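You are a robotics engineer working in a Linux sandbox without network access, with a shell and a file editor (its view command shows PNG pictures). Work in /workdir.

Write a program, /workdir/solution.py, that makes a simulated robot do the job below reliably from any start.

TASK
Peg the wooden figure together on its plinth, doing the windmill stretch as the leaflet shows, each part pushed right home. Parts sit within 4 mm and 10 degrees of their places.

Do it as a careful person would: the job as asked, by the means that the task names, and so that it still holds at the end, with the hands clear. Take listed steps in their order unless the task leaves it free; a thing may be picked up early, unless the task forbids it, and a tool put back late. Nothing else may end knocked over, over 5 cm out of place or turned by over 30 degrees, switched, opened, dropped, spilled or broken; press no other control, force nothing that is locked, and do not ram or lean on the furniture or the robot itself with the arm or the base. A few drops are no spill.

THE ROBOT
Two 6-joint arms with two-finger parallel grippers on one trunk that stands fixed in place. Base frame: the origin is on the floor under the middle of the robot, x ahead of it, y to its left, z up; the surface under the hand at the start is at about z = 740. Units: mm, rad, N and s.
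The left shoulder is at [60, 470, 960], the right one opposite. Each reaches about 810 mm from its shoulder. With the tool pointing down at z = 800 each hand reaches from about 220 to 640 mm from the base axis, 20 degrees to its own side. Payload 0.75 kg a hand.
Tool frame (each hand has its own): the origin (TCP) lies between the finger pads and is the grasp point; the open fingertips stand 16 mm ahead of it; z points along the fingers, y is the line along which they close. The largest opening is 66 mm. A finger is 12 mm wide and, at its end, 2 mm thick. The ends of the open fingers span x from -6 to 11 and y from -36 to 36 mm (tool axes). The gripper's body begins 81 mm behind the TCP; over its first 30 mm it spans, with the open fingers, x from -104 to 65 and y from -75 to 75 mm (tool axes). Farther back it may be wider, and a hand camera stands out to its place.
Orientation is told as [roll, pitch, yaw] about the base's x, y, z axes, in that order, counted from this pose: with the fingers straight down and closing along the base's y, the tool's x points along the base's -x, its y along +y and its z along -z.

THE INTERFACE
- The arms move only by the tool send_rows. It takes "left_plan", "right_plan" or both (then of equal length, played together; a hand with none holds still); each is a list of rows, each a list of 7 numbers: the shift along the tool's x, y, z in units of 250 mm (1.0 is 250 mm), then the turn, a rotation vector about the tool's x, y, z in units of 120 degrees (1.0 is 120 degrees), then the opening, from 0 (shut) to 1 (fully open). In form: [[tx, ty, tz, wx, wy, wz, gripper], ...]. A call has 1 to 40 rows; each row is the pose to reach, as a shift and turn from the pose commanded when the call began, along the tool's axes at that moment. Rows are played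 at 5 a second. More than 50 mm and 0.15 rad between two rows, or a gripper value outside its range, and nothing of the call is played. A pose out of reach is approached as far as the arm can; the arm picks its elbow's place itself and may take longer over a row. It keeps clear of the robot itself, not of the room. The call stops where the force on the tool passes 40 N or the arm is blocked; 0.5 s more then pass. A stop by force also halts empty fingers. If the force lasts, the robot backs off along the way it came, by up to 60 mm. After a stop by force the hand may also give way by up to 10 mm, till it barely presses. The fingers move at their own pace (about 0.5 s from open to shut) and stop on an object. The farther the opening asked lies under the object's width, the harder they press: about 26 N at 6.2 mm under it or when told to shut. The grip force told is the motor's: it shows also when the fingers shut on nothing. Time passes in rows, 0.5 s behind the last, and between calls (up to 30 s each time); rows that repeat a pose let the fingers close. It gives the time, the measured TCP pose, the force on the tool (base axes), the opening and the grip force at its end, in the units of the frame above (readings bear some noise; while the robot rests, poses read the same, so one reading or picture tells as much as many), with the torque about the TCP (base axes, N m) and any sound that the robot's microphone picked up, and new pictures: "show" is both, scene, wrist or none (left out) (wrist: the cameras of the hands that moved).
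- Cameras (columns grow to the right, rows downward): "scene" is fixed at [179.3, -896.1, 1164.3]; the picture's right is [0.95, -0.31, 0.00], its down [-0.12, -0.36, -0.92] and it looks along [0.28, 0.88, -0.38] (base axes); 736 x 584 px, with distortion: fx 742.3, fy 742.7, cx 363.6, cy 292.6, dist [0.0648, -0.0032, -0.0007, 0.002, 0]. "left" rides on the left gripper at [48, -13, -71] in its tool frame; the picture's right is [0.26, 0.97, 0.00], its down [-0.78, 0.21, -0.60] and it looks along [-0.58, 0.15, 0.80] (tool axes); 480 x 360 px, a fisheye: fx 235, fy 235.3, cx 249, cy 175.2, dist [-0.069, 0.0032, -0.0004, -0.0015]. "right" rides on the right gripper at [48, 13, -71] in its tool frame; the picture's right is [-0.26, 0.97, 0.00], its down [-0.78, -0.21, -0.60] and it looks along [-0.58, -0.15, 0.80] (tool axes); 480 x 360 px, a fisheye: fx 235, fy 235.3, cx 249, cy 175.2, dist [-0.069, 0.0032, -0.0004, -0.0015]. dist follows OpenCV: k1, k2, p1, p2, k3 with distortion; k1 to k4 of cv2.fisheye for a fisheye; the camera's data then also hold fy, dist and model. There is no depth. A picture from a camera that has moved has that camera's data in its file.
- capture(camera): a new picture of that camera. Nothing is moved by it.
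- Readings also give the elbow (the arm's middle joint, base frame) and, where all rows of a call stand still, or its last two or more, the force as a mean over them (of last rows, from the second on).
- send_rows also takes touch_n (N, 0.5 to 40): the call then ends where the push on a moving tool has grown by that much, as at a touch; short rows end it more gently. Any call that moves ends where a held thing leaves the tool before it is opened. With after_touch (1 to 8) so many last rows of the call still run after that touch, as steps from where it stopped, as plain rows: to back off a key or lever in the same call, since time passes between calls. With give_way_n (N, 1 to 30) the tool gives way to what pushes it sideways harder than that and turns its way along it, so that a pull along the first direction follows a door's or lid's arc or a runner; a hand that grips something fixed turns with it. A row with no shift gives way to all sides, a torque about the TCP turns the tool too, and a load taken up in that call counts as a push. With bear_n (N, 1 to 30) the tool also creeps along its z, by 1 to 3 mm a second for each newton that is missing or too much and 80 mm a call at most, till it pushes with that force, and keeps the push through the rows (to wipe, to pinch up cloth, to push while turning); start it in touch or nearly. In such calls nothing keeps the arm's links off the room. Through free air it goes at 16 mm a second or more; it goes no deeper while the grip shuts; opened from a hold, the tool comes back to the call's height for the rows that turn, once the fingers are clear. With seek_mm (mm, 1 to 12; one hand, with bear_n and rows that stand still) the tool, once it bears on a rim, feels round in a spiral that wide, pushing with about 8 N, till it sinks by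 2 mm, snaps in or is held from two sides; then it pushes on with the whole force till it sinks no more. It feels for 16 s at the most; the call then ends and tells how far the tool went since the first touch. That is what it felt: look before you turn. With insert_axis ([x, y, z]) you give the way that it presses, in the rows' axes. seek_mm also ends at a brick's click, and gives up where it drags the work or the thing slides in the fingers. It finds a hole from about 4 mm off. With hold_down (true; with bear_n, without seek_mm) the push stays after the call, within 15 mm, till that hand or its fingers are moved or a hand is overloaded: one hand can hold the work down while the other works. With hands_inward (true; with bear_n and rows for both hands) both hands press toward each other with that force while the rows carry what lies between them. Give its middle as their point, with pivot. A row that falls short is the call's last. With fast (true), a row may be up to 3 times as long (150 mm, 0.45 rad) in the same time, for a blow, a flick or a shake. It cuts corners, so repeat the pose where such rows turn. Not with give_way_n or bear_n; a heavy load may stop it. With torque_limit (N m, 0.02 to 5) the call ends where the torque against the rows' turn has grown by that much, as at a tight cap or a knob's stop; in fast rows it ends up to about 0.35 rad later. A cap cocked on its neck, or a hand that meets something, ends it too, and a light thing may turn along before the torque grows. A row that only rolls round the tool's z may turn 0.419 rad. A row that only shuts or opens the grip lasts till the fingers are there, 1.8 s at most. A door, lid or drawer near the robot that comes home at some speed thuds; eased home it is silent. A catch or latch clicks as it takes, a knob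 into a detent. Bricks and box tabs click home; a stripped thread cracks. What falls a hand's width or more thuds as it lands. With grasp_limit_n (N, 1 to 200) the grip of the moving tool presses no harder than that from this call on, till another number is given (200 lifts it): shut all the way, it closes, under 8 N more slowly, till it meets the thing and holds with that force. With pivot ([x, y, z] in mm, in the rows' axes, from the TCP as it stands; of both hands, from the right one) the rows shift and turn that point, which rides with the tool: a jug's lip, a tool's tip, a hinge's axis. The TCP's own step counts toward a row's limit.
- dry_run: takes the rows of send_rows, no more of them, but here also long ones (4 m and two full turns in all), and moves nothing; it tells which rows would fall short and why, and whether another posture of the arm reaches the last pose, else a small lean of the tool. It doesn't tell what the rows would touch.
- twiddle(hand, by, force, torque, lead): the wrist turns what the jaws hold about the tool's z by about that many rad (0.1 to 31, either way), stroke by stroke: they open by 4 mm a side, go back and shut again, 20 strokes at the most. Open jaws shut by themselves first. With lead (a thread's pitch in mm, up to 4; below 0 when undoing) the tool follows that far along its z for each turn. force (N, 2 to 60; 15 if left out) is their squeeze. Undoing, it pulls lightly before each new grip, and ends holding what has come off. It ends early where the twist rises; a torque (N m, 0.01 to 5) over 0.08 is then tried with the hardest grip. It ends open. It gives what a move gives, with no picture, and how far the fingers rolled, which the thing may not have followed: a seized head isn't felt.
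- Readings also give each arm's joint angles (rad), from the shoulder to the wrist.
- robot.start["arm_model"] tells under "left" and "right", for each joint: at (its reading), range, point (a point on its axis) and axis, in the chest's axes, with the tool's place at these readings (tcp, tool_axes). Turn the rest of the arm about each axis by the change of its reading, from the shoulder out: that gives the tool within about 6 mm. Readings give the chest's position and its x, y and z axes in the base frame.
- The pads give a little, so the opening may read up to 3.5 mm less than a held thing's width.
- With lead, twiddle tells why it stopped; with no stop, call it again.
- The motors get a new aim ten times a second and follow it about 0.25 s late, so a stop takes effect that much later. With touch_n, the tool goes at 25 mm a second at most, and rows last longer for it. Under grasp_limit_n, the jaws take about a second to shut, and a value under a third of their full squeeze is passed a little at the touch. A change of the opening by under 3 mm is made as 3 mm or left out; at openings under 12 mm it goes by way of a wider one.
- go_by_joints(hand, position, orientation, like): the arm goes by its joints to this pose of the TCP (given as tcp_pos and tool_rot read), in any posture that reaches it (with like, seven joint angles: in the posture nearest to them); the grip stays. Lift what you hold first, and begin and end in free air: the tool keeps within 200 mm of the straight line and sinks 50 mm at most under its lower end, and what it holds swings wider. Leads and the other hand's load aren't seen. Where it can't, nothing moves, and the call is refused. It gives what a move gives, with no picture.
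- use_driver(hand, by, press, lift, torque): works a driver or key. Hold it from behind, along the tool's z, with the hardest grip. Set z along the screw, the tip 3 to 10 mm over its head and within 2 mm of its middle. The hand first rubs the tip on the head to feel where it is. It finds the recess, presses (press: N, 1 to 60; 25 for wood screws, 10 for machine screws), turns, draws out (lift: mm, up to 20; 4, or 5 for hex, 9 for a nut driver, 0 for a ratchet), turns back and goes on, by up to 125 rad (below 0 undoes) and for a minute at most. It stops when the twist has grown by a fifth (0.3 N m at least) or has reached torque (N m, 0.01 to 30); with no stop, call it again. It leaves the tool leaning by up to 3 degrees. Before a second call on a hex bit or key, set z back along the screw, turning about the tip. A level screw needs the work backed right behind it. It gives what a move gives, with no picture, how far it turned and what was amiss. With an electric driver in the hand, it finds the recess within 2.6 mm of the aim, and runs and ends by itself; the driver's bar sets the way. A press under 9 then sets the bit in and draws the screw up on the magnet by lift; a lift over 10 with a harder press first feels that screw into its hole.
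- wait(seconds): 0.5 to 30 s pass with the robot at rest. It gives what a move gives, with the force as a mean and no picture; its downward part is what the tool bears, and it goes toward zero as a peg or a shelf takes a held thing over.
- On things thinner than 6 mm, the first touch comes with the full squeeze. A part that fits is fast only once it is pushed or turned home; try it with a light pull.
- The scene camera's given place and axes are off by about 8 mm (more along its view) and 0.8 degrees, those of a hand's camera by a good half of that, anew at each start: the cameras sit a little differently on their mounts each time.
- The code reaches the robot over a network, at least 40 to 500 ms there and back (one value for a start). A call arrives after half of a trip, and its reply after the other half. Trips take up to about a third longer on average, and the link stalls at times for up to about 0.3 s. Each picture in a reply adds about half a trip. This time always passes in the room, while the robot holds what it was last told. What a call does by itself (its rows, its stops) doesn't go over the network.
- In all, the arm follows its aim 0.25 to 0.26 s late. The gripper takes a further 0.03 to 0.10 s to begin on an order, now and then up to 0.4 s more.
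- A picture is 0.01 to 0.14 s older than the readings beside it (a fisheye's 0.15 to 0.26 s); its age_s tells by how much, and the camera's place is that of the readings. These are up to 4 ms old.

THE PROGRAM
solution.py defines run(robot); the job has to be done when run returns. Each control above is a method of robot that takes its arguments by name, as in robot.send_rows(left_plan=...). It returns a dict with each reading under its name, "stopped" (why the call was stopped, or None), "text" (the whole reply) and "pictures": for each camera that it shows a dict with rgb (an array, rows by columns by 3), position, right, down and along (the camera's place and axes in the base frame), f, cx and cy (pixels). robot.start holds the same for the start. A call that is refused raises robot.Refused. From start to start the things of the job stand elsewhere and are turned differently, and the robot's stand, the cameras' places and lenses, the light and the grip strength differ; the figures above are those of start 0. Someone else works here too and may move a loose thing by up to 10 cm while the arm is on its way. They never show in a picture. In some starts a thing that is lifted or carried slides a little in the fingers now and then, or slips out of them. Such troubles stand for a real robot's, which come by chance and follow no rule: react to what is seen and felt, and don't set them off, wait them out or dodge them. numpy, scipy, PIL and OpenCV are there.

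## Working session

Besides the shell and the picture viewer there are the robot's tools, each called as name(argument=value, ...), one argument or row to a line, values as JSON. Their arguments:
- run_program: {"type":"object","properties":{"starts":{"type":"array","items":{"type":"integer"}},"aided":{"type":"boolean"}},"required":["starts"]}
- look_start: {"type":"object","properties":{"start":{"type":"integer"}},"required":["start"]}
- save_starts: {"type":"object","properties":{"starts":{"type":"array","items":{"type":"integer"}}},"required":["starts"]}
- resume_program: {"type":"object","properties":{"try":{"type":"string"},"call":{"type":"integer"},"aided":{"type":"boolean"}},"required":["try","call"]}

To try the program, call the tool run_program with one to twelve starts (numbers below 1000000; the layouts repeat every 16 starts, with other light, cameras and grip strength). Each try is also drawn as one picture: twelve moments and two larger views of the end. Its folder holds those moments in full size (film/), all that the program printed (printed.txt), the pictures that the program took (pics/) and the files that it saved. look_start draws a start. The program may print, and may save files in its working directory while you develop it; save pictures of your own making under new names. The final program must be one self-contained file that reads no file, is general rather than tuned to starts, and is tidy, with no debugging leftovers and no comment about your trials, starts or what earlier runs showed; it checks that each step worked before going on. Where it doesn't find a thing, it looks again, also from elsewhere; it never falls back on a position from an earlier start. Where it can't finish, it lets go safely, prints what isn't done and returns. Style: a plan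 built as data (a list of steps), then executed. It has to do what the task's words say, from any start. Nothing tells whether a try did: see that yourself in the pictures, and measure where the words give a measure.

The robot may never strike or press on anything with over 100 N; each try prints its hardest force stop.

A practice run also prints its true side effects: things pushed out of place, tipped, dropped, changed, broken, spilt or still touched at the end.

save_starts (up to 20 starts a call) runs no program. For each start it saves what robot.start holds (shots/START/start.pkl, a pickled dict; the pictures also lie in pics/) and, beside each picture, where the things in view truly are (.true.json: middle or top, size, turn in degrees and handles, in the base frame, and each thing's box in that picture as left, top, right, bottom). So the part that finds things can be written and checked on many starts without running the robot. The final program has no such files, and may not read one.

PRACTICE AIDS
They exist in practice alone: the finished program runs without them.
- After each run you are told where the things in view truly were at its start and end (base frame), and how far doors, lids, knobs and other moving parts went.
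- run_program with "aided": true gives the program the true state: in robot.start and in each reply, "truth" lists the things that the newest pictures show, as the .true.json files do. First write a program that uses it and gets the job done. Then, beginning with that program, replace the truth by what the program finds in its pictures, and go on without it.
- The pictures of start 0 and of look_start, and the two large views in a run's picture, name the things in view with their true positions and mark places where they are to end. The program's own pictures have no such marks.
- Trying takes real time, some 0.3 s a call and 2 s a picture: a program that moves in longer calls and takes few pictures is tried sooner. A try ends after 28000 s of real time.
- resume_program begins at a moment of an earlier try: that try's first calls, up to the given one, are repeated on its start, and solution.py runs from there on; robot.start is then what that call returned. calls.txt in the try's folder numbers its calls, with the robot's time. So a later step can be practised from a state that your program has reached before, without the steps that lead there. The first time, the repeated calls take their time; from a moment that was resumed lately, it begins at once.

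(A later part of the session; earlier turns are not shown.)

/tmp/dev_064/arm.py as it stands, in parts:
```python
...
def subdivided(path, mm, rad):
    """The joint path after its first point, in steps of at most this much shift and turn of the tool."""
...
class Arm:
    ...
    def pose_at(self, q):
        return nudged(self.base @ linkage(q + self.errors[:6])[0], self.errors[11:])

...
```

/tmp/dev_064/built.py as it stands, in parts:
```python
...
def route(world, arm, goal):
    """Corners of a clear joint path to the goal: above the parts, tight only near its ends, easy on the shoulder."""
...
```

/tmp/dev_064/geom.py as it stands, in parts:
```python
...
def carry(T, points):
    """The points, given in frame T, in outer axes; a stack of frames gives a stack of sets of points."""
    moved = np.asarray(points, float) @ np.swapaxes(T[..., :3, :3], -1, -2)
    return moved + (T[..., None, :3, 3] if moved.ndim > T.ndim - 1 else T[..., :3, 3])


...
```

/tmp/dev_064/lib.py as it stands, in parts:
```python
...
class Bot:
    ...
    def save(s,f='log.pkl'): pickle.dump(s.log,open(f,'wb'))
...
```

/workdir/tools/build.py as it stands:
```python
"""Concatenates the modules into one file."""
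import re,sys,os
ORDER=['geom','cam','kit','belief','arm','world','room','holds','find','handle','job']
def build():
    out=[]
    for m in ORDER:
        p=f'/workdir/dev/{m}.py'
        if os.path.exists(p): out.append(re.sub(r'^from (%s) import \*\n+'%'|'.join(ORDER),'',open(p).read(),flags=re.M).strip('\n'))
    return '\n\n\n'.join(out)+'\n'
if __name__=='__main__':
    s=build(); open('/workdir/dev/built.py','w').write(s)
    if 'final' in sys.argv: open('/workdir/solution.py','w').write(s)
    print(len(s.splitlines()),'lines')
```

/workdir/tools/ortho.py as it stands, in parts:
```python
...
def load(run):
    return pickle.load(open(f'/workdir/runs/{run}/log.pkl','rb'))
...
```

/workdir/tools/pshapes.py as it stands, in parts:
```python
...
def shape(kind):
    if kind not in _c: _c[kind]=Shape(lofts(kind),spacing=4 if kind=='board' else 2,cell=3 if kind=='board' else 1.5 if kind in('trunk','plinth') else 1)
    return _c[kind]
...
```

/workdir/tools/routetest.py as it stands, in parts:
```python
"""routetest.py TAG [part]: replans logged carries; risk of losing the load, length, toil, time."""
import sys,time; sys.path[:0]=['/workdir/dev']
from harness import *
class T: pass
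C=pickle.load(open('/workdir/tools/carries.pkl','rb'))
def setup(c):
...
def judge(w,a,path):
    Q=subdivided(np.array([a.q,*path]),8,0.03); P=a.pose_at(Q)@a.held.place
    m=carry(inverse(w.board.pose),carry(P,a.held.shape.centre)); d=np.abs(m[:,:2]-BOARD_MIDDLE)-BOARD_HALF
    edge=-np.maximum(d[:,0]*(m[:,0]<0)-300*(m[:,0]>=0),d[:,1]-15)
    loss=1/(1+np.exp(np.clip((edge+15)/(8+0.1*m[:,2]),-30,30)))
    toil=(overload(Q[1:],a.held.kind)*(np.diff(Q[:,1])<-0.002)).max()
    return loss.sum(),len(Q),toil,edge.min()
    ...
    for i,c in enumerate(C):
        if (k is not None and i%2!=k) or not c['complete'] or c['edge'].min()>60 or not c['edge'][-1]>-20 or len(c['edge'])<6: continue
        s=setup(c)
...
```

```bash
cd /workdir && cat dev/handle.py
```

```text
from find import *

# ---------------------------------------------------------------- taking and setting down


def watch(world, part, *cameras):
    """Looks at the part, and seeks it close by if it is not where it was believed to be; tells whether it was seen."""
    views = world.look(*cameras)
    share, count = world.seen(part)
    if share > 0.4 or count <= 10:
        return True
    pose, found = refit(world, views, part, [part.pose])
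    if found < max(0.33, share + 0.1):
        return share > 0.25
    world.belief.retract()
    part.put(part.carrier, pose, doubt(2, 0.04))
    world.absorb(views)
    return True


def expect(world, part, *cameras):
    if not watch(world, part, *cameras):
        if part.carrier is world.board:
            world.things.remove(part)
        raise Trouble(f'the {part.kind} is not where it should be')


def steer(world, arm, part, goal, within, tries):
    """Goes to the tool frame that goal() gives, looking and correcting till it is this near."""
    for attempt in range(tries):
        middle, (shift, angle) = part.middle, stride(arm.pose, goal())
        if shift + 30 * angle < within:
            break
        if attempt:
            world.inch(arm, goal(), 0.035)
        else:
            world.glide(arm, goal(), 8)
        expect(world, part, arm.hand)
        if np.linalg.norm(part.middle - middle) > 6:
            raise Trouble(f'the {part.kind} gave way to the hand')


def stand_off(world, arm, tool):
    """The nearest posture with ample room, or else the roomiest, with the tool drawn straight back from this frame."""
    postures = arm.joints_for(shifted(tool, -np.arange(0, 50, 10)[:, None] * tool[:3, 2]))
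    postures = postures[joint_margin(postures) >= min(0, joint_margin(postures[0]))]
    return postures[np.argmax(np.minimum(room_of(world, arm, postures), ROOMY))]


def approach(world, arm, part, place, opening):
    """Brings the tool, opened this wide, to this frame on the part."""
    def tool(back):
        return part.pose @ place @ frame([0, 0, -back])

    park(world, world.other(arm))
    arm.opening_asked = opening
    planned = tool(BACK)
    travel(world, arm, stand_off(world, arm, planned))
    part.loosen(doubt([1.5, 1.5, 0.3], [0.01, 0.01, 0.04]))
    expect(world, part, arm.hand)
    shift, angle = stride(planned, tool(BACK))
    if shift + 50 * angle > 15:
        raise Trouble(f'the {part.kind} lies otherwise than it seemed')
    for back, within, tries in ((BACK, 7, 2), (22, 3.5, 3), (0, 1.8, 4)):
        steer(world, arm, part, lambda: tool(back), within, tries)


def shove(world, plan):
    """Shoves a part along; where it ends up has to be found anew."""
    arm = plan.arm
    approach(world, arm, plan.part, plan.tool, 0)
    world.things.remove(plan.part)
    world.inch(arm, shifted(arm.pose, plan.shift))
    world.glide(arm, shifted(arm.pose @ frame([0, 0, -BACK]), -plan.shift / 4))
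    park(world, arm)


def grasp(world, leg):
    arm, hold, part = leg.arm, leg.hold, leg.part
    approach(world, arm, part, leg.spin @ hold.tool, hold.opening)
    world.set_fingers(arm, 0)
    world.set_fingers(arm, 0)
    if not (-1.6 if hold.width > 60 else -5) < arm.opening - hold.width < 4:
        raise Trouble(f'the fingers missed the {part.kind}')
    arm.held, arm.taken_from = part, part.carrier
    part.put(arm, part.pose, doubt(2, 0.04))
    expect(world, part, arm.hand)


def hoist(world, arm, goal):
    """Raises the tool to the goal, without the shoulder if that is overloaded."""
    world.inch(arm, goal, np.inf if overload(arm.q, kind_held(arm)) else 0)


def lift(world, arm, way=UP):
    """Draws the held part straight off what it stands on."""
    start = arm.pose
    for far in (3, 7, 12):
        world.inch(arm, shifted(start, far * way))
    arm.taken_from = None
    hoist(world, arm, shifted(start, RISE * way))


def take(world, leg):
    """Grasps the part and lifts it till it hangs free, also if it swings in the fingers."""
    arm, part = leg.arm, leg.part
    grasp(world, leg)
    lift(world, arm)
    for _ in range(7):
        part.loosen(doubt(1.5, 0.04))
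        watch(world, part, arm.hand)
        if carry(part.pose, SKINS[part.kind])[:, 2].min() > world.board.pose[2, 3] + 10:
            break
        hoist(world, arm, shifted(arm.pose, 20 * UP))


def holding(part, pose):
    """The tool frame that puts the held part in this pose."""
    return pose @ inverse(part.place)


def mouth_from(part, pose):
    """Where the part's mouth is, counted from where it would be in this pose."""
    return carry(part.pose - pose, mouth_of(part.kind))


def bring_over(world, arm, goal, way):
    """Carries the held part over the pose that goal() gives, spun about its hole as suits the arm; gives the spin."""
    part, spins = arm.held, SPINS[arm.held.kind]
    tools = holding(part, goal() @ spins)
    _, best = stance(world, standing(world), arm, part.kind, tools, arm.opening + 12, way, daring=1)
    if best is None:
        raise Trouble(f'the {part.kind} lies badly in the hand')
    travel(world, arm, arm.joints_for(holding(part, shifted(goal(), way * (RISE + 6)) @ spins[best])))
    part.loosen(doubt(2, 0.05))
    watch(world, part, arm.hand, 'scene')
    return spins[best]


def hover(world, arm, pose, within):
    """Inches the held part to the pose till the readings put it there, without bearing down on what stops it."""
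    for _ in range(4):
        miss = mouth_from(arm.held, pose)
        if np.linalg.norm(miss * (1, 1, 0.4)) < within and stride(arm.held.pose, pose)[1] < 0.04:
            break
        lead = world.inch(arm, holding(arm.held, pose))
        if mouth_from(arm.held, pose)[2] > 4:
            arm.slack = lead


def line_up(world, arm, goal, height, within):
    """Brings the held part to this height over the pose that goal() gives; tells whether it was seen there.

    The shoulder is set first, well above, to the angle that it should have where the part touches down.
    """
    part = arm.held

    def tool(above):
        return holding(part, shifted(goal(), (height + above) * UP))

    for attempt in range(6):
        if world.lacks(part):
            return False
        askew = stride(arm.pose_at(arm.joints_near(tool(-3), arm.q[1])), tool(-3))[1] > 0.012 * (1 + attempt ** 2 / 4)
        if askew:
            world.move(arm, [arm.joints_near(tool(8), world.line(arm, tool(-3))[-1, 1])], 6)
        else:
            hover(world, arm, shifted(goal(), (height + 1.5) * UP), 2 * within)
        before = mouth_from(part, goal())
        part.loosen(doubt(0.4, 0.008))
        seen = watch(world, part, arm.hand, 'scene')
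        if not askew and np.linalg.norm(mouth_from(part, goal()) - before) < 2 * within:
            break
    if seen:
        hover(world, arm, shifted(goal(), height * UP), within)
    return seen


def lower(world, arm, pose, heights):
    """Inches the held part down to these heights over the pose, till something stops it; gives the height reached."""
    for height in heights:
        lead = world.inch(arm, holding(arm.held, shifted(pose, height * UP)))
        reached = mouth_from(arm.held, pose)[2]
        if reached > height + 2.3:
            arm.slack = lead
            break
    return reached


def let_go(world, arm, carrier, pose, deviations):
    """Opens the hand and draws it off; the part is left about at this pose."""
    part, wide = arm.held, arm.opening > 60
    world.set_fingers(arm, arm.opening + 16)
    part.put(carrier, pose, deviations)
    arm.held = arm.taken_from = None
    if wide:
        # The fingers barely clear the trunk: they slide down and along it, to where it is narrower, before they rise.
        start = arm.pose
        for shift in ((-5, 0, -8), (-16, 0, -6), (-18, 0, 10)):
            world.inch(arm, shifted(start, pose[:3, :3] @ shift))
        hoist(world, arm, shifted(arm.pose, (BACK - 10) * UP))
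    else:
        world.glide(arm, arm.pose @ frame([0, 0, -BACK]))
    return part


def let_down(world, arm):
    """Lowers what the hand holds, however it hangs, till it touches something, and leaves it there."""
    depth = carry(arm.held.pose, SKINS[arm.held.kind])[:, 2].min() - world.board.pose[2, 3] + 20
    world.send(arm, arm.rows(arm.q, world.line(arm, shifted(arm.pose, -min(depth, 380) * UP))), touch_n=8)
    let_go(world, arm, world.board, arm.held.pose, doubt(5, 0.1))


def set_down(world, arm, pose):
    place = inverse(world.board.pose) @ pose
    place = place @ bring_over(world, arm, lambda: world.board.pose @ place, UP)
    line_up(world, arm, lambda: world.board.pose @ place, 6, 1.5)
    if world.lacks(arm.held):
        return let_down(world, arm)
    lower(world, arm, world.board.pose @ place, (2, -1, -3))
    place[:2, 3] = (inverse(world.board.pose) @ arm.held.pose)[:2, 3]
    part = let_go(world, arm, world.board, world.board.pose @ place, STANDING if place[2, 2] > 0.99 else doubt(2, 0.04))
    expect(world, part, arm.hand)


def spare_rest(world, arm, daring):
    """A free spot for the held part: as it should stand, or as nearly so as the hand can, to tip over by itself."""
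    part, things, best = arm.held, standing(world), (np.inf, None)
    pointing = holding(part, RESTS[part.kind])[:3, 2]
    for angle in (0, np.pi / 2) if part.kind in ROUND else np.arange(0, slant(-pointing) + 0.15, 0.15):
        rest = frame(R=turn(angle * unit(np.cross(UP, pointing)))) @ RESTS[part.kind]
        height = 12 * max(0, daring - 1) - carry(rest, part.shape.points)[:, 2].min()
        rests, extras = free_rests(world, things, part.kind, shifted(rest, height * UP))
        if angle or daring > 1:
            extras += 60 * angle + falling_risk(world, things, carry(rests, part.shape.centre), part.shape.radius)
        tools = holding(part, rests[:, None] @ SPINS[part.kind])
        costs = reach_costs(arm, part.kind, tools, UP)[1].min(1, initial=np.inf) + extras
        for i in np.argsort(costs)[:150]:
            if costs[i] >= best[0]:
                break
            cost = stance(world, things, arm, part.kind, tools[i], arm.opening + 16, UP, min(daring, 1))[0] + extras[i]
            best = min(best, (cost, rests[i]), key=lambda found: found[0])
    return best[1]


def put_away(world, arm):
    """Sets the held part down on a free spot; if need be with little room, or from just above the board."""
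    for daring in (0, 0.7, 1.5, 2.5):
        rest = spare_rest(world, arm, daring)
        if rest is not None:
            return set_down(world, arm, rest)
    raise Trouble(f'there is no place for the {arm.held.kind}')


def clear_hand(world, arm):
    """Empties the hand and takes it aside."""
    part = arm.held
    if part is not None:
        world.set_fingers(arm, 0)
        if arm.opening < EMPTY:
            world.things.remove(part)
            arm.held = arm.taken_from = None
        elif arm.taken_from is not None:
            let_go(world, arm, arm.taken_from, part.pose, doubt(2, 0.04))
        else:
            if room_from(standing(world), carry(part.pose, SKINS[part.kind]), 0) < 8:
                on_neck = part.kind == 'head' and part.middle[2] > world.board.pose[2, 3] + 150
                lift(world, arm, part.pose[:3, 2] if on_neck else UP)
            put_away(world, arm)
    if arm.opening_asked == 0:
        world.set_fingers(arm, arm.opening + 24)
    if room_of(world, arm, arm.q[None])[0] < 15:
        back_off(world, arm)
    park(world, arm)


def back_off(world, arm):
    """Draws the empty hand out of a tight place, straight back if that is clear."""
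    ways = unit([-arm.pose[:3, 2], UP - arm.pose[:3, 2], UP])
    postures = arm.joints_for(shifted(arm.pose, ways[:, None] * np.linspace(8, BACK, 4)[:, None]))
    rooms = [room_of(world, arm, q).mean() if joint_margin(q).min() > -0.1 else -np.inf for q in postures]
    best = np.argmax(np.array(rooms) + (4, 2, 0))
    if np.isfinite(rooms[best]):
        world.move(arm, postures[best], 8)
        world.look(arm.hand, 'scene')


# ---------------------------------------------------------------- pegging


def nearest_spin(kind, pose, seat):
    """The seat, turned about its peg as such a part in this pose is, as far as it may be turned."""
    seats = seat @ SPINS[kind]
    return seats[np.argmax((seats[:, :3, :3] * pose[:3, :3]).sum((1, 2)))]


def off_seat(kind, pose, seat):
    """How far the holes of such a part stand proud of their pegs' feet, how far aside, and how far it leans."""
    place = inverse(nearest_spin(kind, pose, seat)) @ pose
    shifts = carry(place, HOLES[kind]) - HOLES[kind]
    return shifts[:, 2].max(), np.linalg.norm(shifts[:, :2], axis=1).max(), np.linalg.norm(place[:2, 2])


def is_home(kind, pose, seat):
    proud, aside, lean = off_seat(kind, pose, seat)
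    return abs(proud) < 3 and aside < 3.5 and lean < 0.11


def next_aim(misses):
    """Where a peg most likely stands, counted from where it is seen, after the hole has missed it at these points."""
    spots = np.mgrid[-3:3.1:0.25, -3:3.1:0.25].reshape(2, -1).T

    def catches(points):
        return 0.85 * np.exp(-(cdist(np.reshape(points, (-1, 2)), spots) / 1.1) ** 4)

    odds = np.exp(-np.square(spots).sum(1) / 2.5) * np.prod(1 - catches(misses), 0)
    return np.r_[spots[np.argmax(catches(spots) @ odds)], 0]


def push_home(world, arm, seat, aim=0):
    """Lowers the held part along its peg, presses it down and eases off; tells whether it is home."""
    part = arm.held
    lower(world, arm, shifted(seat(), aim), (3, 0, -1.5))
    eased = arm.q + arm.slack
    world.follow(arm, eased + np.array([0, 2, 4, 4, 4, 0, 0])[:, None] * arm.strain(-UP))
    part.loosen(doubt(1.5, 0.04))
    world.plinth.loosen(doubt([0.3, 0.3, 0], [0, 0, 0.002]))
    expect(world, part, arm.hand, 'scene')
    proud, aside, _ = off_seat(part.kind, part.pose, seat())
    return proud < 4 and aside < 5


def draw_up(world, arm, seat):
    """Draws the held part up till it is clear of its peg."""
    part = arm.held
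    start, proud = part.pose, min(PEG_LENGTH, mouth_from(part, seat())[2])
    for far in np.arange(PEG_LENGTH + 4 - proud, 0, -5)[::-1]:
        world.inch(arm, holding(part, shifted(start, far * UP)))
    arm.taken_from = None


def fit_upright(world, arm, seat):
    """Feels for the upright peg with light touches, and pushes the held part home on it."""
    part, misses = arm.held, []
    for _ in range(12):
        aim = next_aim(misses)
        if not line_up(world, arm, lambda: shifted(seat(), aim), PEG_LENGTH + 2.5, 0.5):
            raise Trouble(f'the {part.kind} is not to be seen in the hand')
        entered = lower(world, arm, shifted(seat(), aim), [PEG_LENGTH - 5]) < PEG_LENGTH - 2.3
        misses.append(mouth_from(part, seat())[:2])
        if entered and push_home(world, arm, seat, aim):
            return
        draw_up(world, arm, seat)
    raise Trouble(f'the {part.kind} does not go on')


def watch_neck(world, arm):
    """Looks at the held head and at the figure, which sways at the least push; gives the frame of its neck."""
    arm.held.loosen(doubt(0.25, 0.005))
    arm.held.loosen_about(PAD, (0.01, 0.04, 0.01))
    for part in world.figure():
        if part.kind != 'shoe':
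            part.loosen(doubt([2, 1, 0.3], 0.006 if part.kind in ('trunk', 'wristband arm') else 0.02))
    expect(world, arm.held, arm.hand, 'scene')
    return next(part.pose @ NECK for part in world.figure() if part.kind == 'trunk')


def face_neck(world, arm, seat):
    """Brings the hole of the held head exactly before the neck."""
    head = arm.held
    world.glide(arm, holding(head, seat() @ frame([0, 0, NECK_LENGTH + 8])), 6)
    for _ in range(7):
        neck = watch_neck(world, arm)
        proud, aside, _ = off_seat('head', head.pose, neck)
        if aside < 0.7 and proud < NECK_LENGTH + 5.5:
            break
        world.inch(arm, holding(head, frame(carry(neck, [0, 0, NECK_LENGTH + 3]), seat()[:3, :3])), 0.06, 40)


def slide_along(world, arm, seat, end):
    """Slides the held head along the neck till it is this far from home; tells whether it got there.

    Where it binds, the figure gives way; the head is then eased round about till the figure springs back.
    """
    head, neck, binds = arm.held, watch_neck(world, arm), 0
    proud = off_seat('head', head.pose, neck)[0]
    way, line = np.sign(end - proud), (inverse(seat()) @ neck)[:2, 3] * (proud > NECK_LENGTH)
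    for _ in range(22):
        easing = rot_z(2.4 * binds - 2.4)[:2, :2] @ (inverse(seat()[:3, :3]) @ UP)[:2] * min(binds, 1 + binds / 12)
        depth = way * min(way * off_seat('head', head.pose, seat())[0] + 4, way * proud + 7, way * end + 2)
        world.inch(arm, holding(head, seat() @ frame([*(line + easing), depth])), 0.06, 40)
        neck = watch_neck(world, arm)
        before, proud = proud, off_seat('head', head.pose, neck)[0]
        if way * (end - proud) < 0.6 or (way * (end - proud) < 1.6 and binds > 1):
            return True
        binds = binds + 1 if way * (proud - before) < 1 else 0
    return False


def draw_off_neck(world, arm, seat):
    slide_along(world, arm, seat, NECK_LENGTH + 3)
    arm.taken_from = None


def fit_head(world, arm, seat):
    for _ in range(3):
        face_neck(world, arm, seat)
        if slide_along(world, arm, seat, 0):
            return
        draw_off_neck(world, arm, seat)
    raise Trouble('the head does not go on')


def leave_home(world, arm, seat):
    """Lets the part go on its seat and looks at it."""
    part = let_go(world, arm, world.plinth, seat(), doubt(2, 0.03))
    expect(world, part, arm.hand, 'scene')
    if is_home(part.kind, part.pose, seat()):
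        part.put(world.plinth, seat(), doubt(0.3, 0.004) * (1 + 3 * (part.kind == 'head')))


def peg_on(world, arm, place):
    """Pegs the held part at this place on the plinth."""
    def seat():
        return world.plinth.pose @ place

    place = place @ bring_over(world, arm, seat, seat()[:3, 2])
    if follow_plinth(world):
        place = place @ bring_over(world, arm, seat, seat()[:3, 2])
    (fit_head if arm.held.kind == 'head' else fit_upright)(world, arm, seat)
    leave_home(world, arm, seat)


def reseat(world, leg, place, bare):
    """Takes hold of a built part that leans or stands proud, and brings it home with all that it is pegged to."""
    def seat():
        return world.plinth.pose @ place

    arm, part = leg.arm, leg.part
    grasp(world, leg)
    place = inverse(world.plinth.pose) @ nearest_spin(part.kind, part.pose, seat())
    if part.kind == 'head':
        home, draw_off = slide_along(world, arm, seat, 0), draw_off_neck
    else:
        world.glide(arm, holding(part, shifted(seat(), max(0, mouth_from(part, seat())[2]) * UP)), 3)
        home, draw_off = push_home(world, arm, seat), draw_up
    if home or not bare:
        leave_home(world, arm, seat)
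    else:
        draw_off(world, arm, seat)
        peg_on(world, arm, place)
```

```bash
cd /workdir && cat dev/holds.py
```

```text
from room import *

# ---------------------------------------------------------------- ways to hold the parts

UP = np.array([0, 0, 1.0])
DOWN = np.diag([-1.0, 1, -1])
PAD, SHALLOW, TIP = np.array([[2, 0, 5], [3, 0, 10], [3.6, 0, 12]])
BACK, RISE, SWEEP = 50, 32, 45


class Hold:
    """Where the tool stands in a part's frame, how wide the part is there, and how ill it suits pegging."""

    def __init__(self, at, width, tilt, cost, heading=0, flip=False, pad=PAD, spare=18):
        R = rot_z(np.radians(heading)) @ rot_y(-np.radians(tilt)) @ DOWN @ rot_z(np.pi * flip)
        self.tool, self.width, self.cost = frame(at - R @ pad, R), width, cost
        self.opening = min(FULL_OPENING, width + spare)
        self.risk = 2 * flip + 4 * np.isinf(cost) + (18 - spare) / 2


def holds_at(at, width, tilts, best, extra=0, heading=0, pad=PAD):
    return [Hold(at, width, tilt, extra + abs(tilt - best) / 12 + 3 * flip, heading, flip, pad)
            for tilt in tilts for flip in (False, True)]


def holds_by_peg(height, headings=(0,), tilts=(10, 30, 45, 60)):
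    """Holds with the fingertips on the peg that a part has on top: good for carrying only."""
    return [Hold((0, 0, height + 8.2), 8, tilt, np.inf, heading, pad=TIP) for tilt in tilts for heading in headings]


def holds_of_trunk(tilts):
    """The trunk widens toward its weight, so the fingertips' leading corners go as far along it as they open."""
    return [Hold((32, 0, 64), 64.7, tilt, abs(tilt - 30) / 12 + 3 * flip, 0, flip,
                 np.array([8.8 if flip == (tilt < 90) else -1.6, 0, 16])) for tilt in tilts for flip in (False, True)]


HOLDS = {
    'shoe': holds_at((-2, 0, 16.5), 29, range(-45, 46, 15), 35) + holds_by_peg(24, range(0, 360, 20)),
    'shin': holds_at((0, 0, 46), 31, range(0, 121, 15), 45) + holds_by_peg(66),
    'thigh': holds_at((0, 0, 48), 40, range(0, 121, 15), 45) + holds_by_peg(70),
    'hip block': holds_at((0, 0, 19), 46, range(0, 51, 10), 30, heading=90) + holds_by_peg(34, range(0, 180, 20)),
    'pegged arm': (holds_at((0, 0, 66), 22, range(45, 106, 15), 60)
                   + holds_at((0, 0, 114), 26, range(15, 76, 15), 60, 3)
                   + holds_at((0, 0, 66), 22, range(45, 106, 15), 60, 2, pad=SHALLOW)),
    'trunk': holds_of_trunk(range(15, 56, 10)),
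    'wristband arm': (holds_at((0, 0, 62), 22, range(45, 106, 15), 60)
                      + holds_at((0, 0, 62), 22, range(45, 106, 15), 60, 2, pad=SHALLOW)),
    'head': holds_at((0, 0, 26), 42, range(0, 106, 15), 30),
}


def holds_across(kind, heights):
    """Shallow holds across a round part that lies."""
    loft = SHAPES[kind].lofts[0]
    widths = 2 * np.interp(heights, loft.levels, loft.outlines[:, 0, 0])
    kinds = [(range(45, 151, 15), 0, SHALLOW, 18), (range(45, 151, 8), 0, TIP, 12), (range(49, 151, 8), 5, TIP, 12)]
    return [Hold((0, 0, z), width, tilt, np.inf, heading, False, pad, spare)
            for z, width in zip(heights, widths) for tilts, heading, pad, spare in kinds for tilt in tilts]


def holds_on_faces(at, width, pointing):
    """Holds with the fingertips on the underside and the top of a part that lies on its side."""
    holds = [Hold((0, 0, 0), width, tilt, np.inf, 0, flip, TIP)
             for tilt in range(-45, 46, 15) for flip in (False, True)]
    for hold in holds:
        hold.tool = frame(at, rot_z(np.radians(pointing - 90)) @ rot_x(np.pi / 2)) @ hold.tool
    return holds


# Further holds, which only serve to pick up a part that has fallen.
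AROUND = range(0, 360, 15)
RIGHTING_HOLDS = {
    'shoe': (holds_at((-2, 0, 10), 30, range(60, 301, 20), 0, pad=SHALLOW)
             + holds_by_peg(24, AROUND, (75, 90, 105, 120))
             + holds_on_faces((0, 9.5, 12), 24, -90) + holds_on_faces((0, -9.5, 12), 24, 90)),
    'shin': holds_across('shin', (8, 30, 46, 60)),
    'thigh': holds_across('thigh', (10, 28, 46, 62)),
    'hip block': (holds_at((0, 0, 12), 45, range(60, 181, 15), 0, heading=90, pad=SHALLOW)
                  + holds_at((0, 0, 12), 45, range(105, 166, 15), 0, heading=-90, pad=SHALLOW)
                  + holds_by_peg(34, AROUND[:12], (75, 90, 105))
                  + [hold for y in (-16, 16) for side in (-1, 1)
                     for hold in holds_on_faces((10 * side, y, 17), 34, 90 + 90 * side)]),
    'pegged arm': holds_across('pegged arm', (8, 36, 66, 92, 120)),
    'trunk': holds_by_peg(106, AROUND, (30, 50, 70, 90)) + holds_of_trunk(range(70, 171, 10)),
    'wristband arm': holds_across('wristband arm', (14, 38, 62, 90, 109)),
    'head': holds_across('head', (22,)),
}
RESTS = {kind: frame([0, 0, 7.45], rot_y(np.radians(28.85))) if kind == 'trunk' else np.eye(4) for kind in HOLDS}
SPINS = {kind: frame(R=rot_z(np.arange(count) * 2 * np.pi / count))
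         for kind in HOLDS for count in [36 if kind in ROUND else 2 if kind == 'hip block' else 1]}


def reach_costs(arm, kind, tools, way, daring=0):
    """The postures for coming, holding and lifting at each of these tool frames, and how awkward they are."""
    shifts = [np.zeros(3), -tools[..., :3, 2] * BACK, way * RISE]
    q = arm.joints_for(np.stack([shifted(tools, shift) for shift in shifts], -3))
    margin, toil = joint_margin(q).min(-1), overload(q[..., 2, :], kind)
    twist = 0.5 * np.abs(q[..., 0, 3]) + 0.2 * np.abs(q[..., 0, 5])
    costs = 20 * np.maximum(0, 0.3 - margin) + twist + 10 * toil * (1 + toil / 2)
    return q, np.where((margin > -0.08 * daring) & (np.ptp(q, axis=-2).max(-1) < 0.8), costs, np.inf)


def stance(world, things, arm, kind, tools, opening, way, daring=0):
    """The cost and the index of the best of these tool frames for taking or leaving a part among the things.

    With daring, up to 1, it may do with less room and go nearer to the ends of the arm's reach.
    """
    q, costs = reach_costs(arm, kind, tools, way, daring)
    best, least = (np.inf, None), 2 - 5 * daring
    for i in np.argsort(costs):
        if costs[i] >= best[0]:
            break
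        points, radii = arm.balls(np.concatenate([q[i], (q[i, :1] + q[i, 1:]) / 2]), opening)
        palm, fingers = radii > 0, points[:, radii == 0]
        room = room_for(world, things, points[:, palm], radii[palm]).min() - 3
        if room > least and room_for(world, things, fingers, 0).min() > least:
            room = min(room, room_for(world, things, fingers + 7 * UP, 0).min() + 3)
            best = min(best, (costs[i] + 10 * (max(0, 15 - room) / 12) ** 2, i), key=lambda found: found[0])
    return best


def free_rests(world, things, kind, rest):
    """Poses in which such a part can rest like this on the board among the things, and how hemmed in it is there."""
    rest = shifted(rest, -carry(rest, SHAPES[kind].centre) * (1, 1, 0))
    turns = np.radians(np.arange(0, 360 / len(SPINS[kind]) if rest[2, 2] > 0.99 else 360, 20))
    spots = np.stack(np.meshgrid(np.arange(-125, 180, 20), np.arange(-280, 281, 20), 0), -1).reshape(-1, 1, 3)
    places = (frame(spots, rot_z(turns)) @ rest).reshape(-1, 4, 4)
    foot = thinned(SKINS[kind][carry(rest, SKINS[kind])[:, 2] < 9], 8)
    low = carry(places, foot)[..., :2]
    inside = (BOARD_HALF - np.abs(low - BOARD_MIDDLE)).min((1, 2)) > 5
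    off_stubs = SHAPES[kind].distance(carry(inverse(places), np.c_[STUBS, np.full(len(STUBS), 5)])).min(1) > 10
    poses = world.board.pose @ places[inside & off_stubs]
    skin, others = thinned(SKINS[kind], 14), [thing for thing in things if thing is not world.board]
    room = np.concatenate([np.minimum(room_from(things, carry(shifted(some, 12 * UP), skin), 0),
                                      room_from(others, carry(some, foot), 0)) for some in np.array_split(poses, 40)])
    return poses[room > 8], np.maximum(0, 16 - room[room > 8]) / 3


def falling_risk(world, things, points, radius):
    """How likely a part of this size that tips over at each of these points is to hit something or leave the board."""
    edge = (BOARD_HALF - np.abs(carry(inverse(world.board.pose), points)[:, :2] - BOARD_MIDDLE)).min(1)
    others = np.concatenate([carry(thing.pose, thinned(SKINS[thing.kind], 20))
                             for thing in things if thing is not world.board])
    return np.maximum(0, 40 + radius - np.minimum(edge, cdist(points[:, :2], others[:, :2]).min(1))) / 5


class Leg:
    """One carry: this arm takes the part by this hold to its seat if final, and else to the rest or any free spot."""

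    def __init__(self, part, arm, hold, spin, rest=None, final=False):
        self.part, self.arm, self.hold, self.spin, self.rest, self.final = part, arm, hold, spin, rest, final


def plan_hold(world, part, things, holds, rate, daring=0):
    """The best way to take the part where it is, by one of these holds as rate() prices them, if there is one."""
    best, spins = (np.inf, None), SPINS[part.kind]
    for hold in sorted(holds, key=rate):
        for arm in world.arms.values():
            extra = rate(hold) + 6 * world.failed_grips.count((arm, hold))
            if extra < best[0]:
                tools, way = part.pose @ spins @ hold.tool, UP * (part.carrier is world.board)
                cost, i = stance(world, things, arm, part.kind, tools, hold.opening, way, daring)
                if cost + extra < best[0]:
                    best = cost + extra, Leg(part, arm, hold, spins[i])
    return best[1]


def plan_righting(world, part, things, daring=0):
    """A way to take a fallen part so that the hand can turn it as nearly upright as may be, if there is one."""
    def rate(hold):
        return 8 * max(0.9, slant(-(RESTS[part.kind] @ hold.tool)[:3, 2])) + hold.risk / 2

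    if slant(part.pose[:3, 2]) < 0.65:
        return None
    return plan_hold(world, part, things, HOLDS[part.kind] + RIGHTING_HOLDS[part.kind], rate, daring)


class Shove:
    """A sweep of this arm's shut fingers from a tool frame, given in the part's frame, along a shift."""

    def __init__(self, part, arm, tool, shift):
        self.part, self.arm, self.tool, self.shift = part, arm, tool, shift


def plan_shove(world, part, things):
    """A way to shove a part that cannot be taken toward the robot and away from the things, if there is one."""
    rng, skin, count = world.rng, carry(part.pose, SKINS[part.kind]), 300
    ways = rot_z(rng.uniform(0, 2 * np.pi, count))[:, :, 0]
    rooms = room_from(things, skin + ways[:, None, None] * np.linspace(0, SWEEP, 5)[:, None, None] + 5 * UP, 0)
    after = carry(inverse(world.board.pose), part.middle + SWEEP * ways)[:, :2]
    others = np.concatenate([carry(thing.pose, SKINS[thing.kind]) for thing in things if thing is not world.board])
    gains = (np.minimum(cdist(part.middle + SWEEP * ways, others).min(1), 90) - SWEEP * ways[:, 0]
             - 3 * np.maximum(0, np.abs(after - BOARD_MIDDLE) - BOARD_HALF + 40).sum(1) + rng.normal(0, 8, count))
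    for i in sorted(np.flatnonzero(rooms.min(1) > min(rooms[0, 0], 2) - 1), key=lambda i: -gains[i]):
        for arm in list(world.arms.values()) * 6:
            x, y, _ = part.middle - arm.shoulder
            heading, tilt, roll = rng.normal(np.arctan2(y, x), 0.5), rng.uniform(0, 1.1), rng.normal(0, 0.7)
            R = rot_z(heading) @ rot_y(-tilt) @ DOWN @ rot_z(roll)
            spot = (part.middle + skin[rng.integers(len(skin))]) / 2
            tools = frame(spot - R @ (4, 0, 16) - ways[i] * np.arange(0, 70, 3)[:, None], R)
            fingers = carry(tools, hand_balls(0)[len(PALM):, :3])
            tool = tools[np.argmax(room_from([part], fingers, 0) > 5)]
            shifts = np.r_[np.outer((-BACK, -20), R[:, 2]), np.outer((0, 0.5, 1), ways[i] * SWEEP)]
            q = arm.joints_for(shifted(tool, shifts))
            if joint_margin(q).min() > 0.02 and np.ptp(q, axis=0).max() < 0.8:
                points, radii = arm.balls(q, 0)
                if min(room_for(world, things, points, radii).min(), room_from([part], points[:3], radii).min()) > 3:
                    return Shove(part, arm, inverse(part.pose) @ tool, ways[i] * SWEEP)
    return None


def plan_carry(world, part, seat, now, later=None, avoid=(), daring=0):
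    """The cost and the legs of the best way to bring the part to its seat.

    It is taken from among the things of now, with this much daring. With later, it is first put by, away from
    the points to avoid, to be fetched from among those things.
    """
    grips = [(arm, hold) for arm in world.arms.values() for hold in HOLDS[part.kind]]
    around = now if later is None else now + [thing for thing in later if thing not in now]
    rests, hemmed = free_rests(world, around, part.kind, RESTS[part.kind])
    poses = np.concatenate([[part.pose, seat], rests])
    ways = np.array([UP, seat[:3, 2]] + [UP] * len(rests))
    spins = SPINS[part.kind]
    costs = np.array([reach_costs(arm, part.kind, poses[:, None] @ spins @ hold.tool, ways[:, None])[1].min(1)
                      for arm, hold in grips])
    extras = np.zeros_like(costs) + [[hold.risk / 2] for _, hold in grips]
    extras[:, 0] += [6 * world.failed_grips.count(grip) for grip in grips]
    extras[:, 1] += [hold.cost for _, hold in grips]
    extras[:, 2:] += 5 + hemmed + np.maximum(0, 150 - cdist(rests[:, :3, 3], np.reshape(avoid, (-1, 3)))).sum(1) / 3
    chosen = {}
    for _ in range(1500):
        total, path = cheapest(costs + extras, later is not None)
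        if np.isinf(total):
            break
        unchecked = [edge for edge in path[:1] + path[::-1] if edge not in chosen]
        if not unchecked:
            return total, [Leg(part, *grips[grip], spins[chosen[grip, start]], poses[end], end == 1)
                           for (grip, start), (_, end) in zip(path[::2], path[1::2])]
        for grip, at in unchecked:
            arm, hold = grips[grip]
            things = now if at == 0 else around if at > 1 else later or now
            tools = poses[at] @ spins @ hold.tool
            costs[grip, at], chosen[grip, at] = stance(world, things, arm, part.kind, tools, hold.opening, ways[at],
                                                       daring * (at == 0))
            if np.isinf(costs[grip, at]):
                break
    return np.inf, []


def cheapest(costs, by_a_rest):
    """The best path of (grip, pose) pairs from pose 0 to pose 1, through up to two of the other poses."""
    taken, history, best = costs[:, 0], [], (np.inf, [])
    for legs in range(1, 4 if costs.shape[1] > 2 else 2):
        if legs > 1:
            left = taken[:, None] + costs[:, 2:]
            again = left.min(0) + costs[:, 2:]
            history.append((left, again))
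            taken = again.min(1)
        grip = np.argmin(taken + costs[:, 1])
        total, path = taken[grip] + costs[grip, 1], [(grip, 1)]
        for left, again in reversed(history):
            rest = np.argmin(again[grip])
            path = [(np.argmin(left[:, rest]), rest + 2), (grip, rest + 2)] + path
            grip = path[0][0]
        if total < best[0] and (legs > 1 or not by_a_rest):
            best = total, [(grip, 0)] + path
    return best
```

```bash
cd /workdir && cat > tools/hightest.py <<'E'
"""hightest.py TAG part: replans logged carries; how high the load goes."""
import sys,time; sys.path[:0]=['/workdir/dev','/workdir/tools']
from routetest import *
out=[]; k=int(sys.argv[2])
for i,c in enumerate(C):
    if i%2!=k or not c['complete'] or len(c['edge'])<6 or (c['kind']!='head' and i%10>1): continue
    s=setup(c)
    if s is None: continue
    w,a=s; t=time.process_time()
    try: path=route(w,a,c['q1'])
    except Trouble: print(i,'no way'); continue
    Q=subdivided(np.array([a.q,*path]),8,0.03); P=a.pose_at(Q)@a.held.place
    z=carry(P,a.held.shape.centre)[:,2]-749
    out.append((i,c['kind']=='head',*judge(w,a,path),time.process_time()-t,len(path),z.max(),z[-1],z.mean()))
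np.save(f'/tmp/ht_{sys.argv[1]}_{k}.npy',out)
E
cat > tools/ht.sh <<'E'
cd /workdir; export OMP_NUM_THREADS=1 OPENBLAS_NUM_THREADS=1; python3 tools/build.py >/dev/null
python3 tools/hightest.py $1 0 & python3 tools/hightest.py $1 1; wait
python3 - <<F
import numpy as np
R=np.r_[np.load('/tmp/ht_$1_0.npy'),np.load('/tmp/ht_$1_1.npy')]
for h in (1,0):
    r=R[R[:,1]==h]
    print('head' if h else 'other',len(r),'loss %.1f len %.1f toil %.3f (max %.2f) time %.2f (max %.1f) corners %.1f'%(r[:,2].sum(),r[:,3].mean(),r[:,4].mean(),r[:,4].max(),r[:,6].mean(),r[:,6].max(),r[:,7].mean()),'top',np.percentile(r[:,8],[50,75,90,100]).round(),'end',np.median(r[:,9]).round(),'mean z',r[:,10].mean().round(), 'sum z*len %.0f'%(r[:,10]*r[:,3]).mean())
F
E
chmod +x tools/ht.sh; time bash tools/ht.sh base
```

```text
head 19 loss 272.5 len 136.3 toil 0.000 (max 0.00) time 10.44 (max 29.1) corners 4.2 top [312. 386. 461. 493.] end 205.0 mean z 213.0 sum z*len 29969
other 49 loss 69.6 len 88.5 toil 0.011 (max 0.22) time 0.74 (max 7.6) corners 3.5 top [236. 282. 341. 385.] end 101.0 mean z 171.0 sum z*len 15797
real	2m14.995s
user	3m57.506s
sys	0m0.934s
```

```bash
cd /workdir && cat dev/arm.py
```

```text
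from belief import *

# ---------------------------------------------------------------- the arms

UPPER_ARM, UPPER_ARM_BEND, FOREARM, HAND_LENGTH = 305.85, 0.196, 300.0, 199.74
FULL_OPENING, EMPTY = 66.0, 3.0
JOINT_SIGNS = {'left': np.array([-1, 1, 1, -1, 1, -1]), 'right': np.ones(6)}
# One posture family, kept off the straight elbow and the straight wrist.
JOINT_LOW, JOINT_HIGH = np.array([[-2.9, -1.3, 0.58, -2.85, 0.25, -2.9], [2.9, 1.15, 2.85, 2.85, 2.05, 2.9]])
# How far friction lets each joint trail its aim.
PLAY = np.array([0.002, 0.018, 0.007, 0.0025, 0.003, 0.003])
# How hard each joint pushes, in N mm for each radian that it trails.
STIFFNESS = np.array([130, 250, 300, 38, 85, 10]) * 1000.0
# The weight moment, in N m, above which the shoulder hardly lifts.
LIFT_LIMIT = 11.3


def linkage(q):
    """Tool frame, elbow, wrist and joint axes for joint angles, counted from the shoulder."""
    q = np.moveaxis(np.asarray(q, float), -1, 0)
    waist = rot_z(q[0])
    elbow = (waist @ rot_y(q[1] + UPPER_ARM_BEND))[..., 2] * UPPER_ARM
    forearm = waist @ rot_y(q[1] + q[2]) @ rot_z(q[3])
    wrist = elbow + forearm[..., 2] * FOREARM
    R = forearm @ rot_y(q[4]) @ rot_z(q[5])
    axes = [waist[..., 2], waist[..., 1], waist[..., 1], forearm[..., 2], forearm[..., 1], R[..., 2]]
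    return frame(wrist + R[..., 2] * HAND_LENGTH, R), elbow, wrist, axes


def linkage_angles(tool):
    """The joint angles that give these tool frames, counted from the shoulder; NaN out of reach."""
    x, y, z = np.moveaxis(tool[..., :3, 3] - tool[..., :3, 2] * HAND_LENGTH, -1, 0)
    far = np.sqrt(x * x + y * y + z * z)
    with np.errstate(invalid='ignore'):
        rise = np.arccos((UPPER_ARM ** 2 + far ** 2 - FOREARM ** 2) / (2 * UPPER_ARM * far))
        bend = np.arccos((far ** 2 - UPPER_ARM ** 2 - FOREARM ** 2) / (2 * UPPER_ARM * FOREARM))
    waist, shoulder = np.arctan2(y, x), np.arctan2(np.hypot(x, y), z) - rise - UPPER_ARM_BEND
    elbow = bend + UPPER_ARM_BEND
    M = np.swapaxes(rot_z(waist) @ rot_y(shoulder + elbow), -1, -2) @ tool[..., :3, :3]
    return np.stack([waist, shoulder, elbow, np.arctan2(M[..., 1, 2], M[..., 0, 2]),
                     np.arccos(np.clip(M[..., 2, 2], -1, 1)), np.arctan2(M[..., 2, 1], -M[..., 2, 0])], -1)


def joint_slopes(q):
    """How each joint nudges the tool."""
    tool, elbow, wrist, axes = linkage(q)
    points = np.array([np.zeros(3), np.zeros(3), elbow, elbow, wrist, wrist])
    return np.c_[np.cross(axes, tool[:3, 3] - points), axes].T


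def joint_margin(q):
    """How far the joints stay inside their range; negative outside it or out of reach."""
    return np.nan_to_num(np.minimum(q - JOINT_LOW, JOINT_HIGH - q), nan=-9).min(-1)


def overload(q, kind):
    """By how much the arm's weight, with such a part in the hand, passes what the shoulder lifts."""
    mass, slope = MASSES.get(kind, 0.05), q[..., 1] + q[..., 2]
    hand = np.sin(slope) * np.cos(q[..., 4]) + np.cos(slope) * np.sin(q[..., 4]) * np.cos(q[..., 3])
    moment = ((2.275 + mass) * UPPER_ARM * np.sin(q[..., 1] + UPPER_ARM_BEND) + (1.416 + mass) * FOREARM * np.sin(slope)
              + (0.428 + mass) * HAND_LENGTH * hand)
    return np.maximum(0, 9.81e-3 * moment - LIFT_LIMIT)


def stride(a, b):
    """The way from one frame to another, in millimetres of shift and radians of turn."""
    step = gap(b, a)
    return np.linalg.norm(step[:3]), np.linalg.norm(step[3:])


def subdivided(path, mm, rad):
    """The joint path after its first point, in steps of at most this much shift and turn of the tool."""
    steps = []
    for a, b in zip(path[:-1], path[1:]):
        tools = linkage(np.linspace(a, b, 7))[0]
        shift, angle = 6 * np.max([stride(*pair) for pair in zip(tools[:-1], tools[1:])], 0)
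        count = int(np.ceil(max(shift / mm, angle / rad, np.abs(b - a).max() / (1.5 * rad), 1e-6)))
        steps.extend(np.linspace(a, b, count + 1)[1:])
    return np.array(steps)


def balls_in(x, y, z, radius):
    """Balls that fill a box."""
    spans = [np.linspace(a + radius, b - radius, int(np.ceil((b - a - 2 * radius) / (1.3 * radius))) + 1)
             for a, b in (x, y, z)]
    centres = np.stack(np.meshgrid(*spans), -1).reshape(-1, 3)
    return np.c_[centres, np.full(len(centres), 1.15 * radius)]


def thinned(points, spacing):
    return points[np.unique(np.rint(points / spacing), axis=0, return_index=True)[1]]


PALM = np.concatenate([balls_in((-24, 26), (-76, 76), (-100, -74), 13),
                       balls_in((24, 64), (-24, 24), (-90, -68), 11),
                       balls_in((-104, 20), (-24, 24), (-137, -89), 24),
                       balls_in((-32, 32), (-32, 32), (-225, -120), 32)])
FINGER = thinned(SHAPES['finger +'].points, 7)


def hand_balls(opening):
    finger = np.c_[FINGER + (0, opening / 2, 0), np.zeros(len(FINGER))]
    return np.concatenate([PALM, finger, finger * (1, -1, 1, 1)])


class Arm:
    """An arm with what is known of its errors: joint zeros, the shoulder's shift and lean, and a local rest."""

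    LASTING = np.array([0.02, 0.02, 0.02, 0.045, 0.045, 0.045, 6, 6, 6, 0.008, 0.008])
    LOCAL = doubt(0.8, 0.002)

    def __init__(self, belief, hand, start):
        self.belief, self.hand = belief, hand
        self.side = 1 if hand == 'left' else -1
        self.shoulder = start['chest position'] + np.array(start['arm_model'][hand]['point'][1])
        self.errors, self.slack = np.zeros(17), np.zeros(6)
        self.slots = belief.enrol(self, np.r_[self.LASTING, self.LOCAL])
        self.fingers = [Thing(belief, kind, np.eye(4), carrier=self) for kind in ('finger +', 'finger -')]
        self.q, self.parked, self.opening_asked = None, None, FULL_OPENING
        # The part in the fingers, and what it still stands on.
        self.held = self.taken_from = None
        self.read(start)
        told = shifted(linkage(self.q)[0], self.shoulder)
        self.camera = Thing(belief, 'camera', inverse(told) @ told_pose(start['pictures'][hand]), doubt(3, 0.007), self)

    def read(self, reply):
        """Takes in the readings; the finer position reading makes up for the rounding of the joint angles."""
        q = np.delete(reply[self.hand + '_joint angles'], 2) * JOINT_SIGNS[self.hand]
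        miss = reply[self.hand + '_tcp_pos'] - self.shoulder - linkage(q)[0][:3, 3]
        J = joint_slopes(q)[:3]
        q = q + J.T @ np.linalg.solve(J @ J.T + 150 ** 2 * np.eye(3), miss)
        if self.q is not None:
            shift, angle = stride(linkage(self.q)[0], linkage(q)[0])
            share = np.exp(-(shift + 200 * angle) / 150)
            self.errors[11:] *= share
            self.belief.fade(slice(self.slots.stop - 6, self.slots.stop), share,
                             self.LOCAL * np.sqrt(1.02 - share ** 2))
        self.q, self.opening = q, reply[self.hand + '_gripper_width']
        self.force = np.array(reply.get(self.hand + '_mean force', reply[self.hand + '_wrist_force']))
        for finger, side in zip(self.fingers, (1, -1)):
            finger.place = frame([0, side * self.opening / 2, 0])
        self.correct(0)

    def correct(self, step):
        self.errors += step
        self.base = frame(self.shoulder + self.errors[6:9], turn([*self.errors[9:11], 0]))
        self.pose = self.pose_at(self.q)

    def jacobian(self):
        J = np.zeros((6, len(self.belief.covariance)))
        whole = lever(self.pose[:3, 3] - self.base[:3, 3])
        J[:, self.slots] = np.c_[joint_slopes(self.q + self.errors[:6]), whole[:, :5], np.eye(6)]
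        return J

    def pose_at(self, q):
        return nudged(self.base @ linkage(q + self.errors[:6])[0], self.errors[11:])

    def joints_for(self, tool):
        return linkage_angles(inverse(self.base) @ nudged(tool, -self.errors[11:])) - self.errors[:6]

    def joints_near(self, tool, shoulder, stiffness=15):
        """The posture with this shoulder angle that comes nearest to a tool frame, above all at the load's hole."""
        at = np.zeros(3) if self.held is None else carry(self.held.place, mouth_of(self.held.kind))
        q = np.r_[self.q[0], shoulder, self.q[2:]]
        for _ in range(4):
            pose = self.pose_at(q)
            weights = doubt(1, stiffness)[:, None] * lever(tool[:3, :3] @ at)
            J = weights @ joint_slopes(q + self.errors[:6]) * (1, 0, 1, 1, 1, 1)
            q = q + np.linalg.solve(J.T @ J + 10 ** 2 * np.eye(6), J.T @ weights @ gap(tool, pose))
        return q

    def balls(self, q, opening):
        """Centres and radii of balls that cover the hand and the links, for each posture."""
        _, elbow, wrist, _ = linkage(q + self.errors[:6])
        t = np.linspace(0, 1, 8)[:, None]
        links = np.concatenate([wrist[:, None] * (1 - t) + elbow[:, None] * t, elbow[:, None] * t], 1)
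        hand = hand_balls(opening)
        return (np.concatenate([carry(self.base, links), carry(self.pose_at(q), hand[:, :3])], 1),
                np.r_[np.full(16, 42.0), hand[:, 3]])

    def aims(self, path):
        """The aims that lead the joints along a path in spite of their play, the present aim first."""
        at, aims = self.q, [self.q + self.slack]
        for q in path:
            moves = np.abs(q - at) > 0.0006
            self.slack = np.where(moves, PLAY * np.sign(q - at), self.slack)
            at = np.where(moves, q, at)
            aims.append(at + self.slack)
        return np.array(aims)

    def strain(self, force):
        """How far the joints' aims must lead for the tool to push with this force."""
        return joint_slopes(self.q)[:3].T @ force / STIFFNESS

    def rows(self, start, aims):
        steps = inverse(linkage(start)[0]) @ linkage(aims)[0]
        return [[*(step[:3, 3] / 250), *(turn_of(step) / np.radians(120)), self.opening_asked / FULL_OPENING]
                for step in steps]
```

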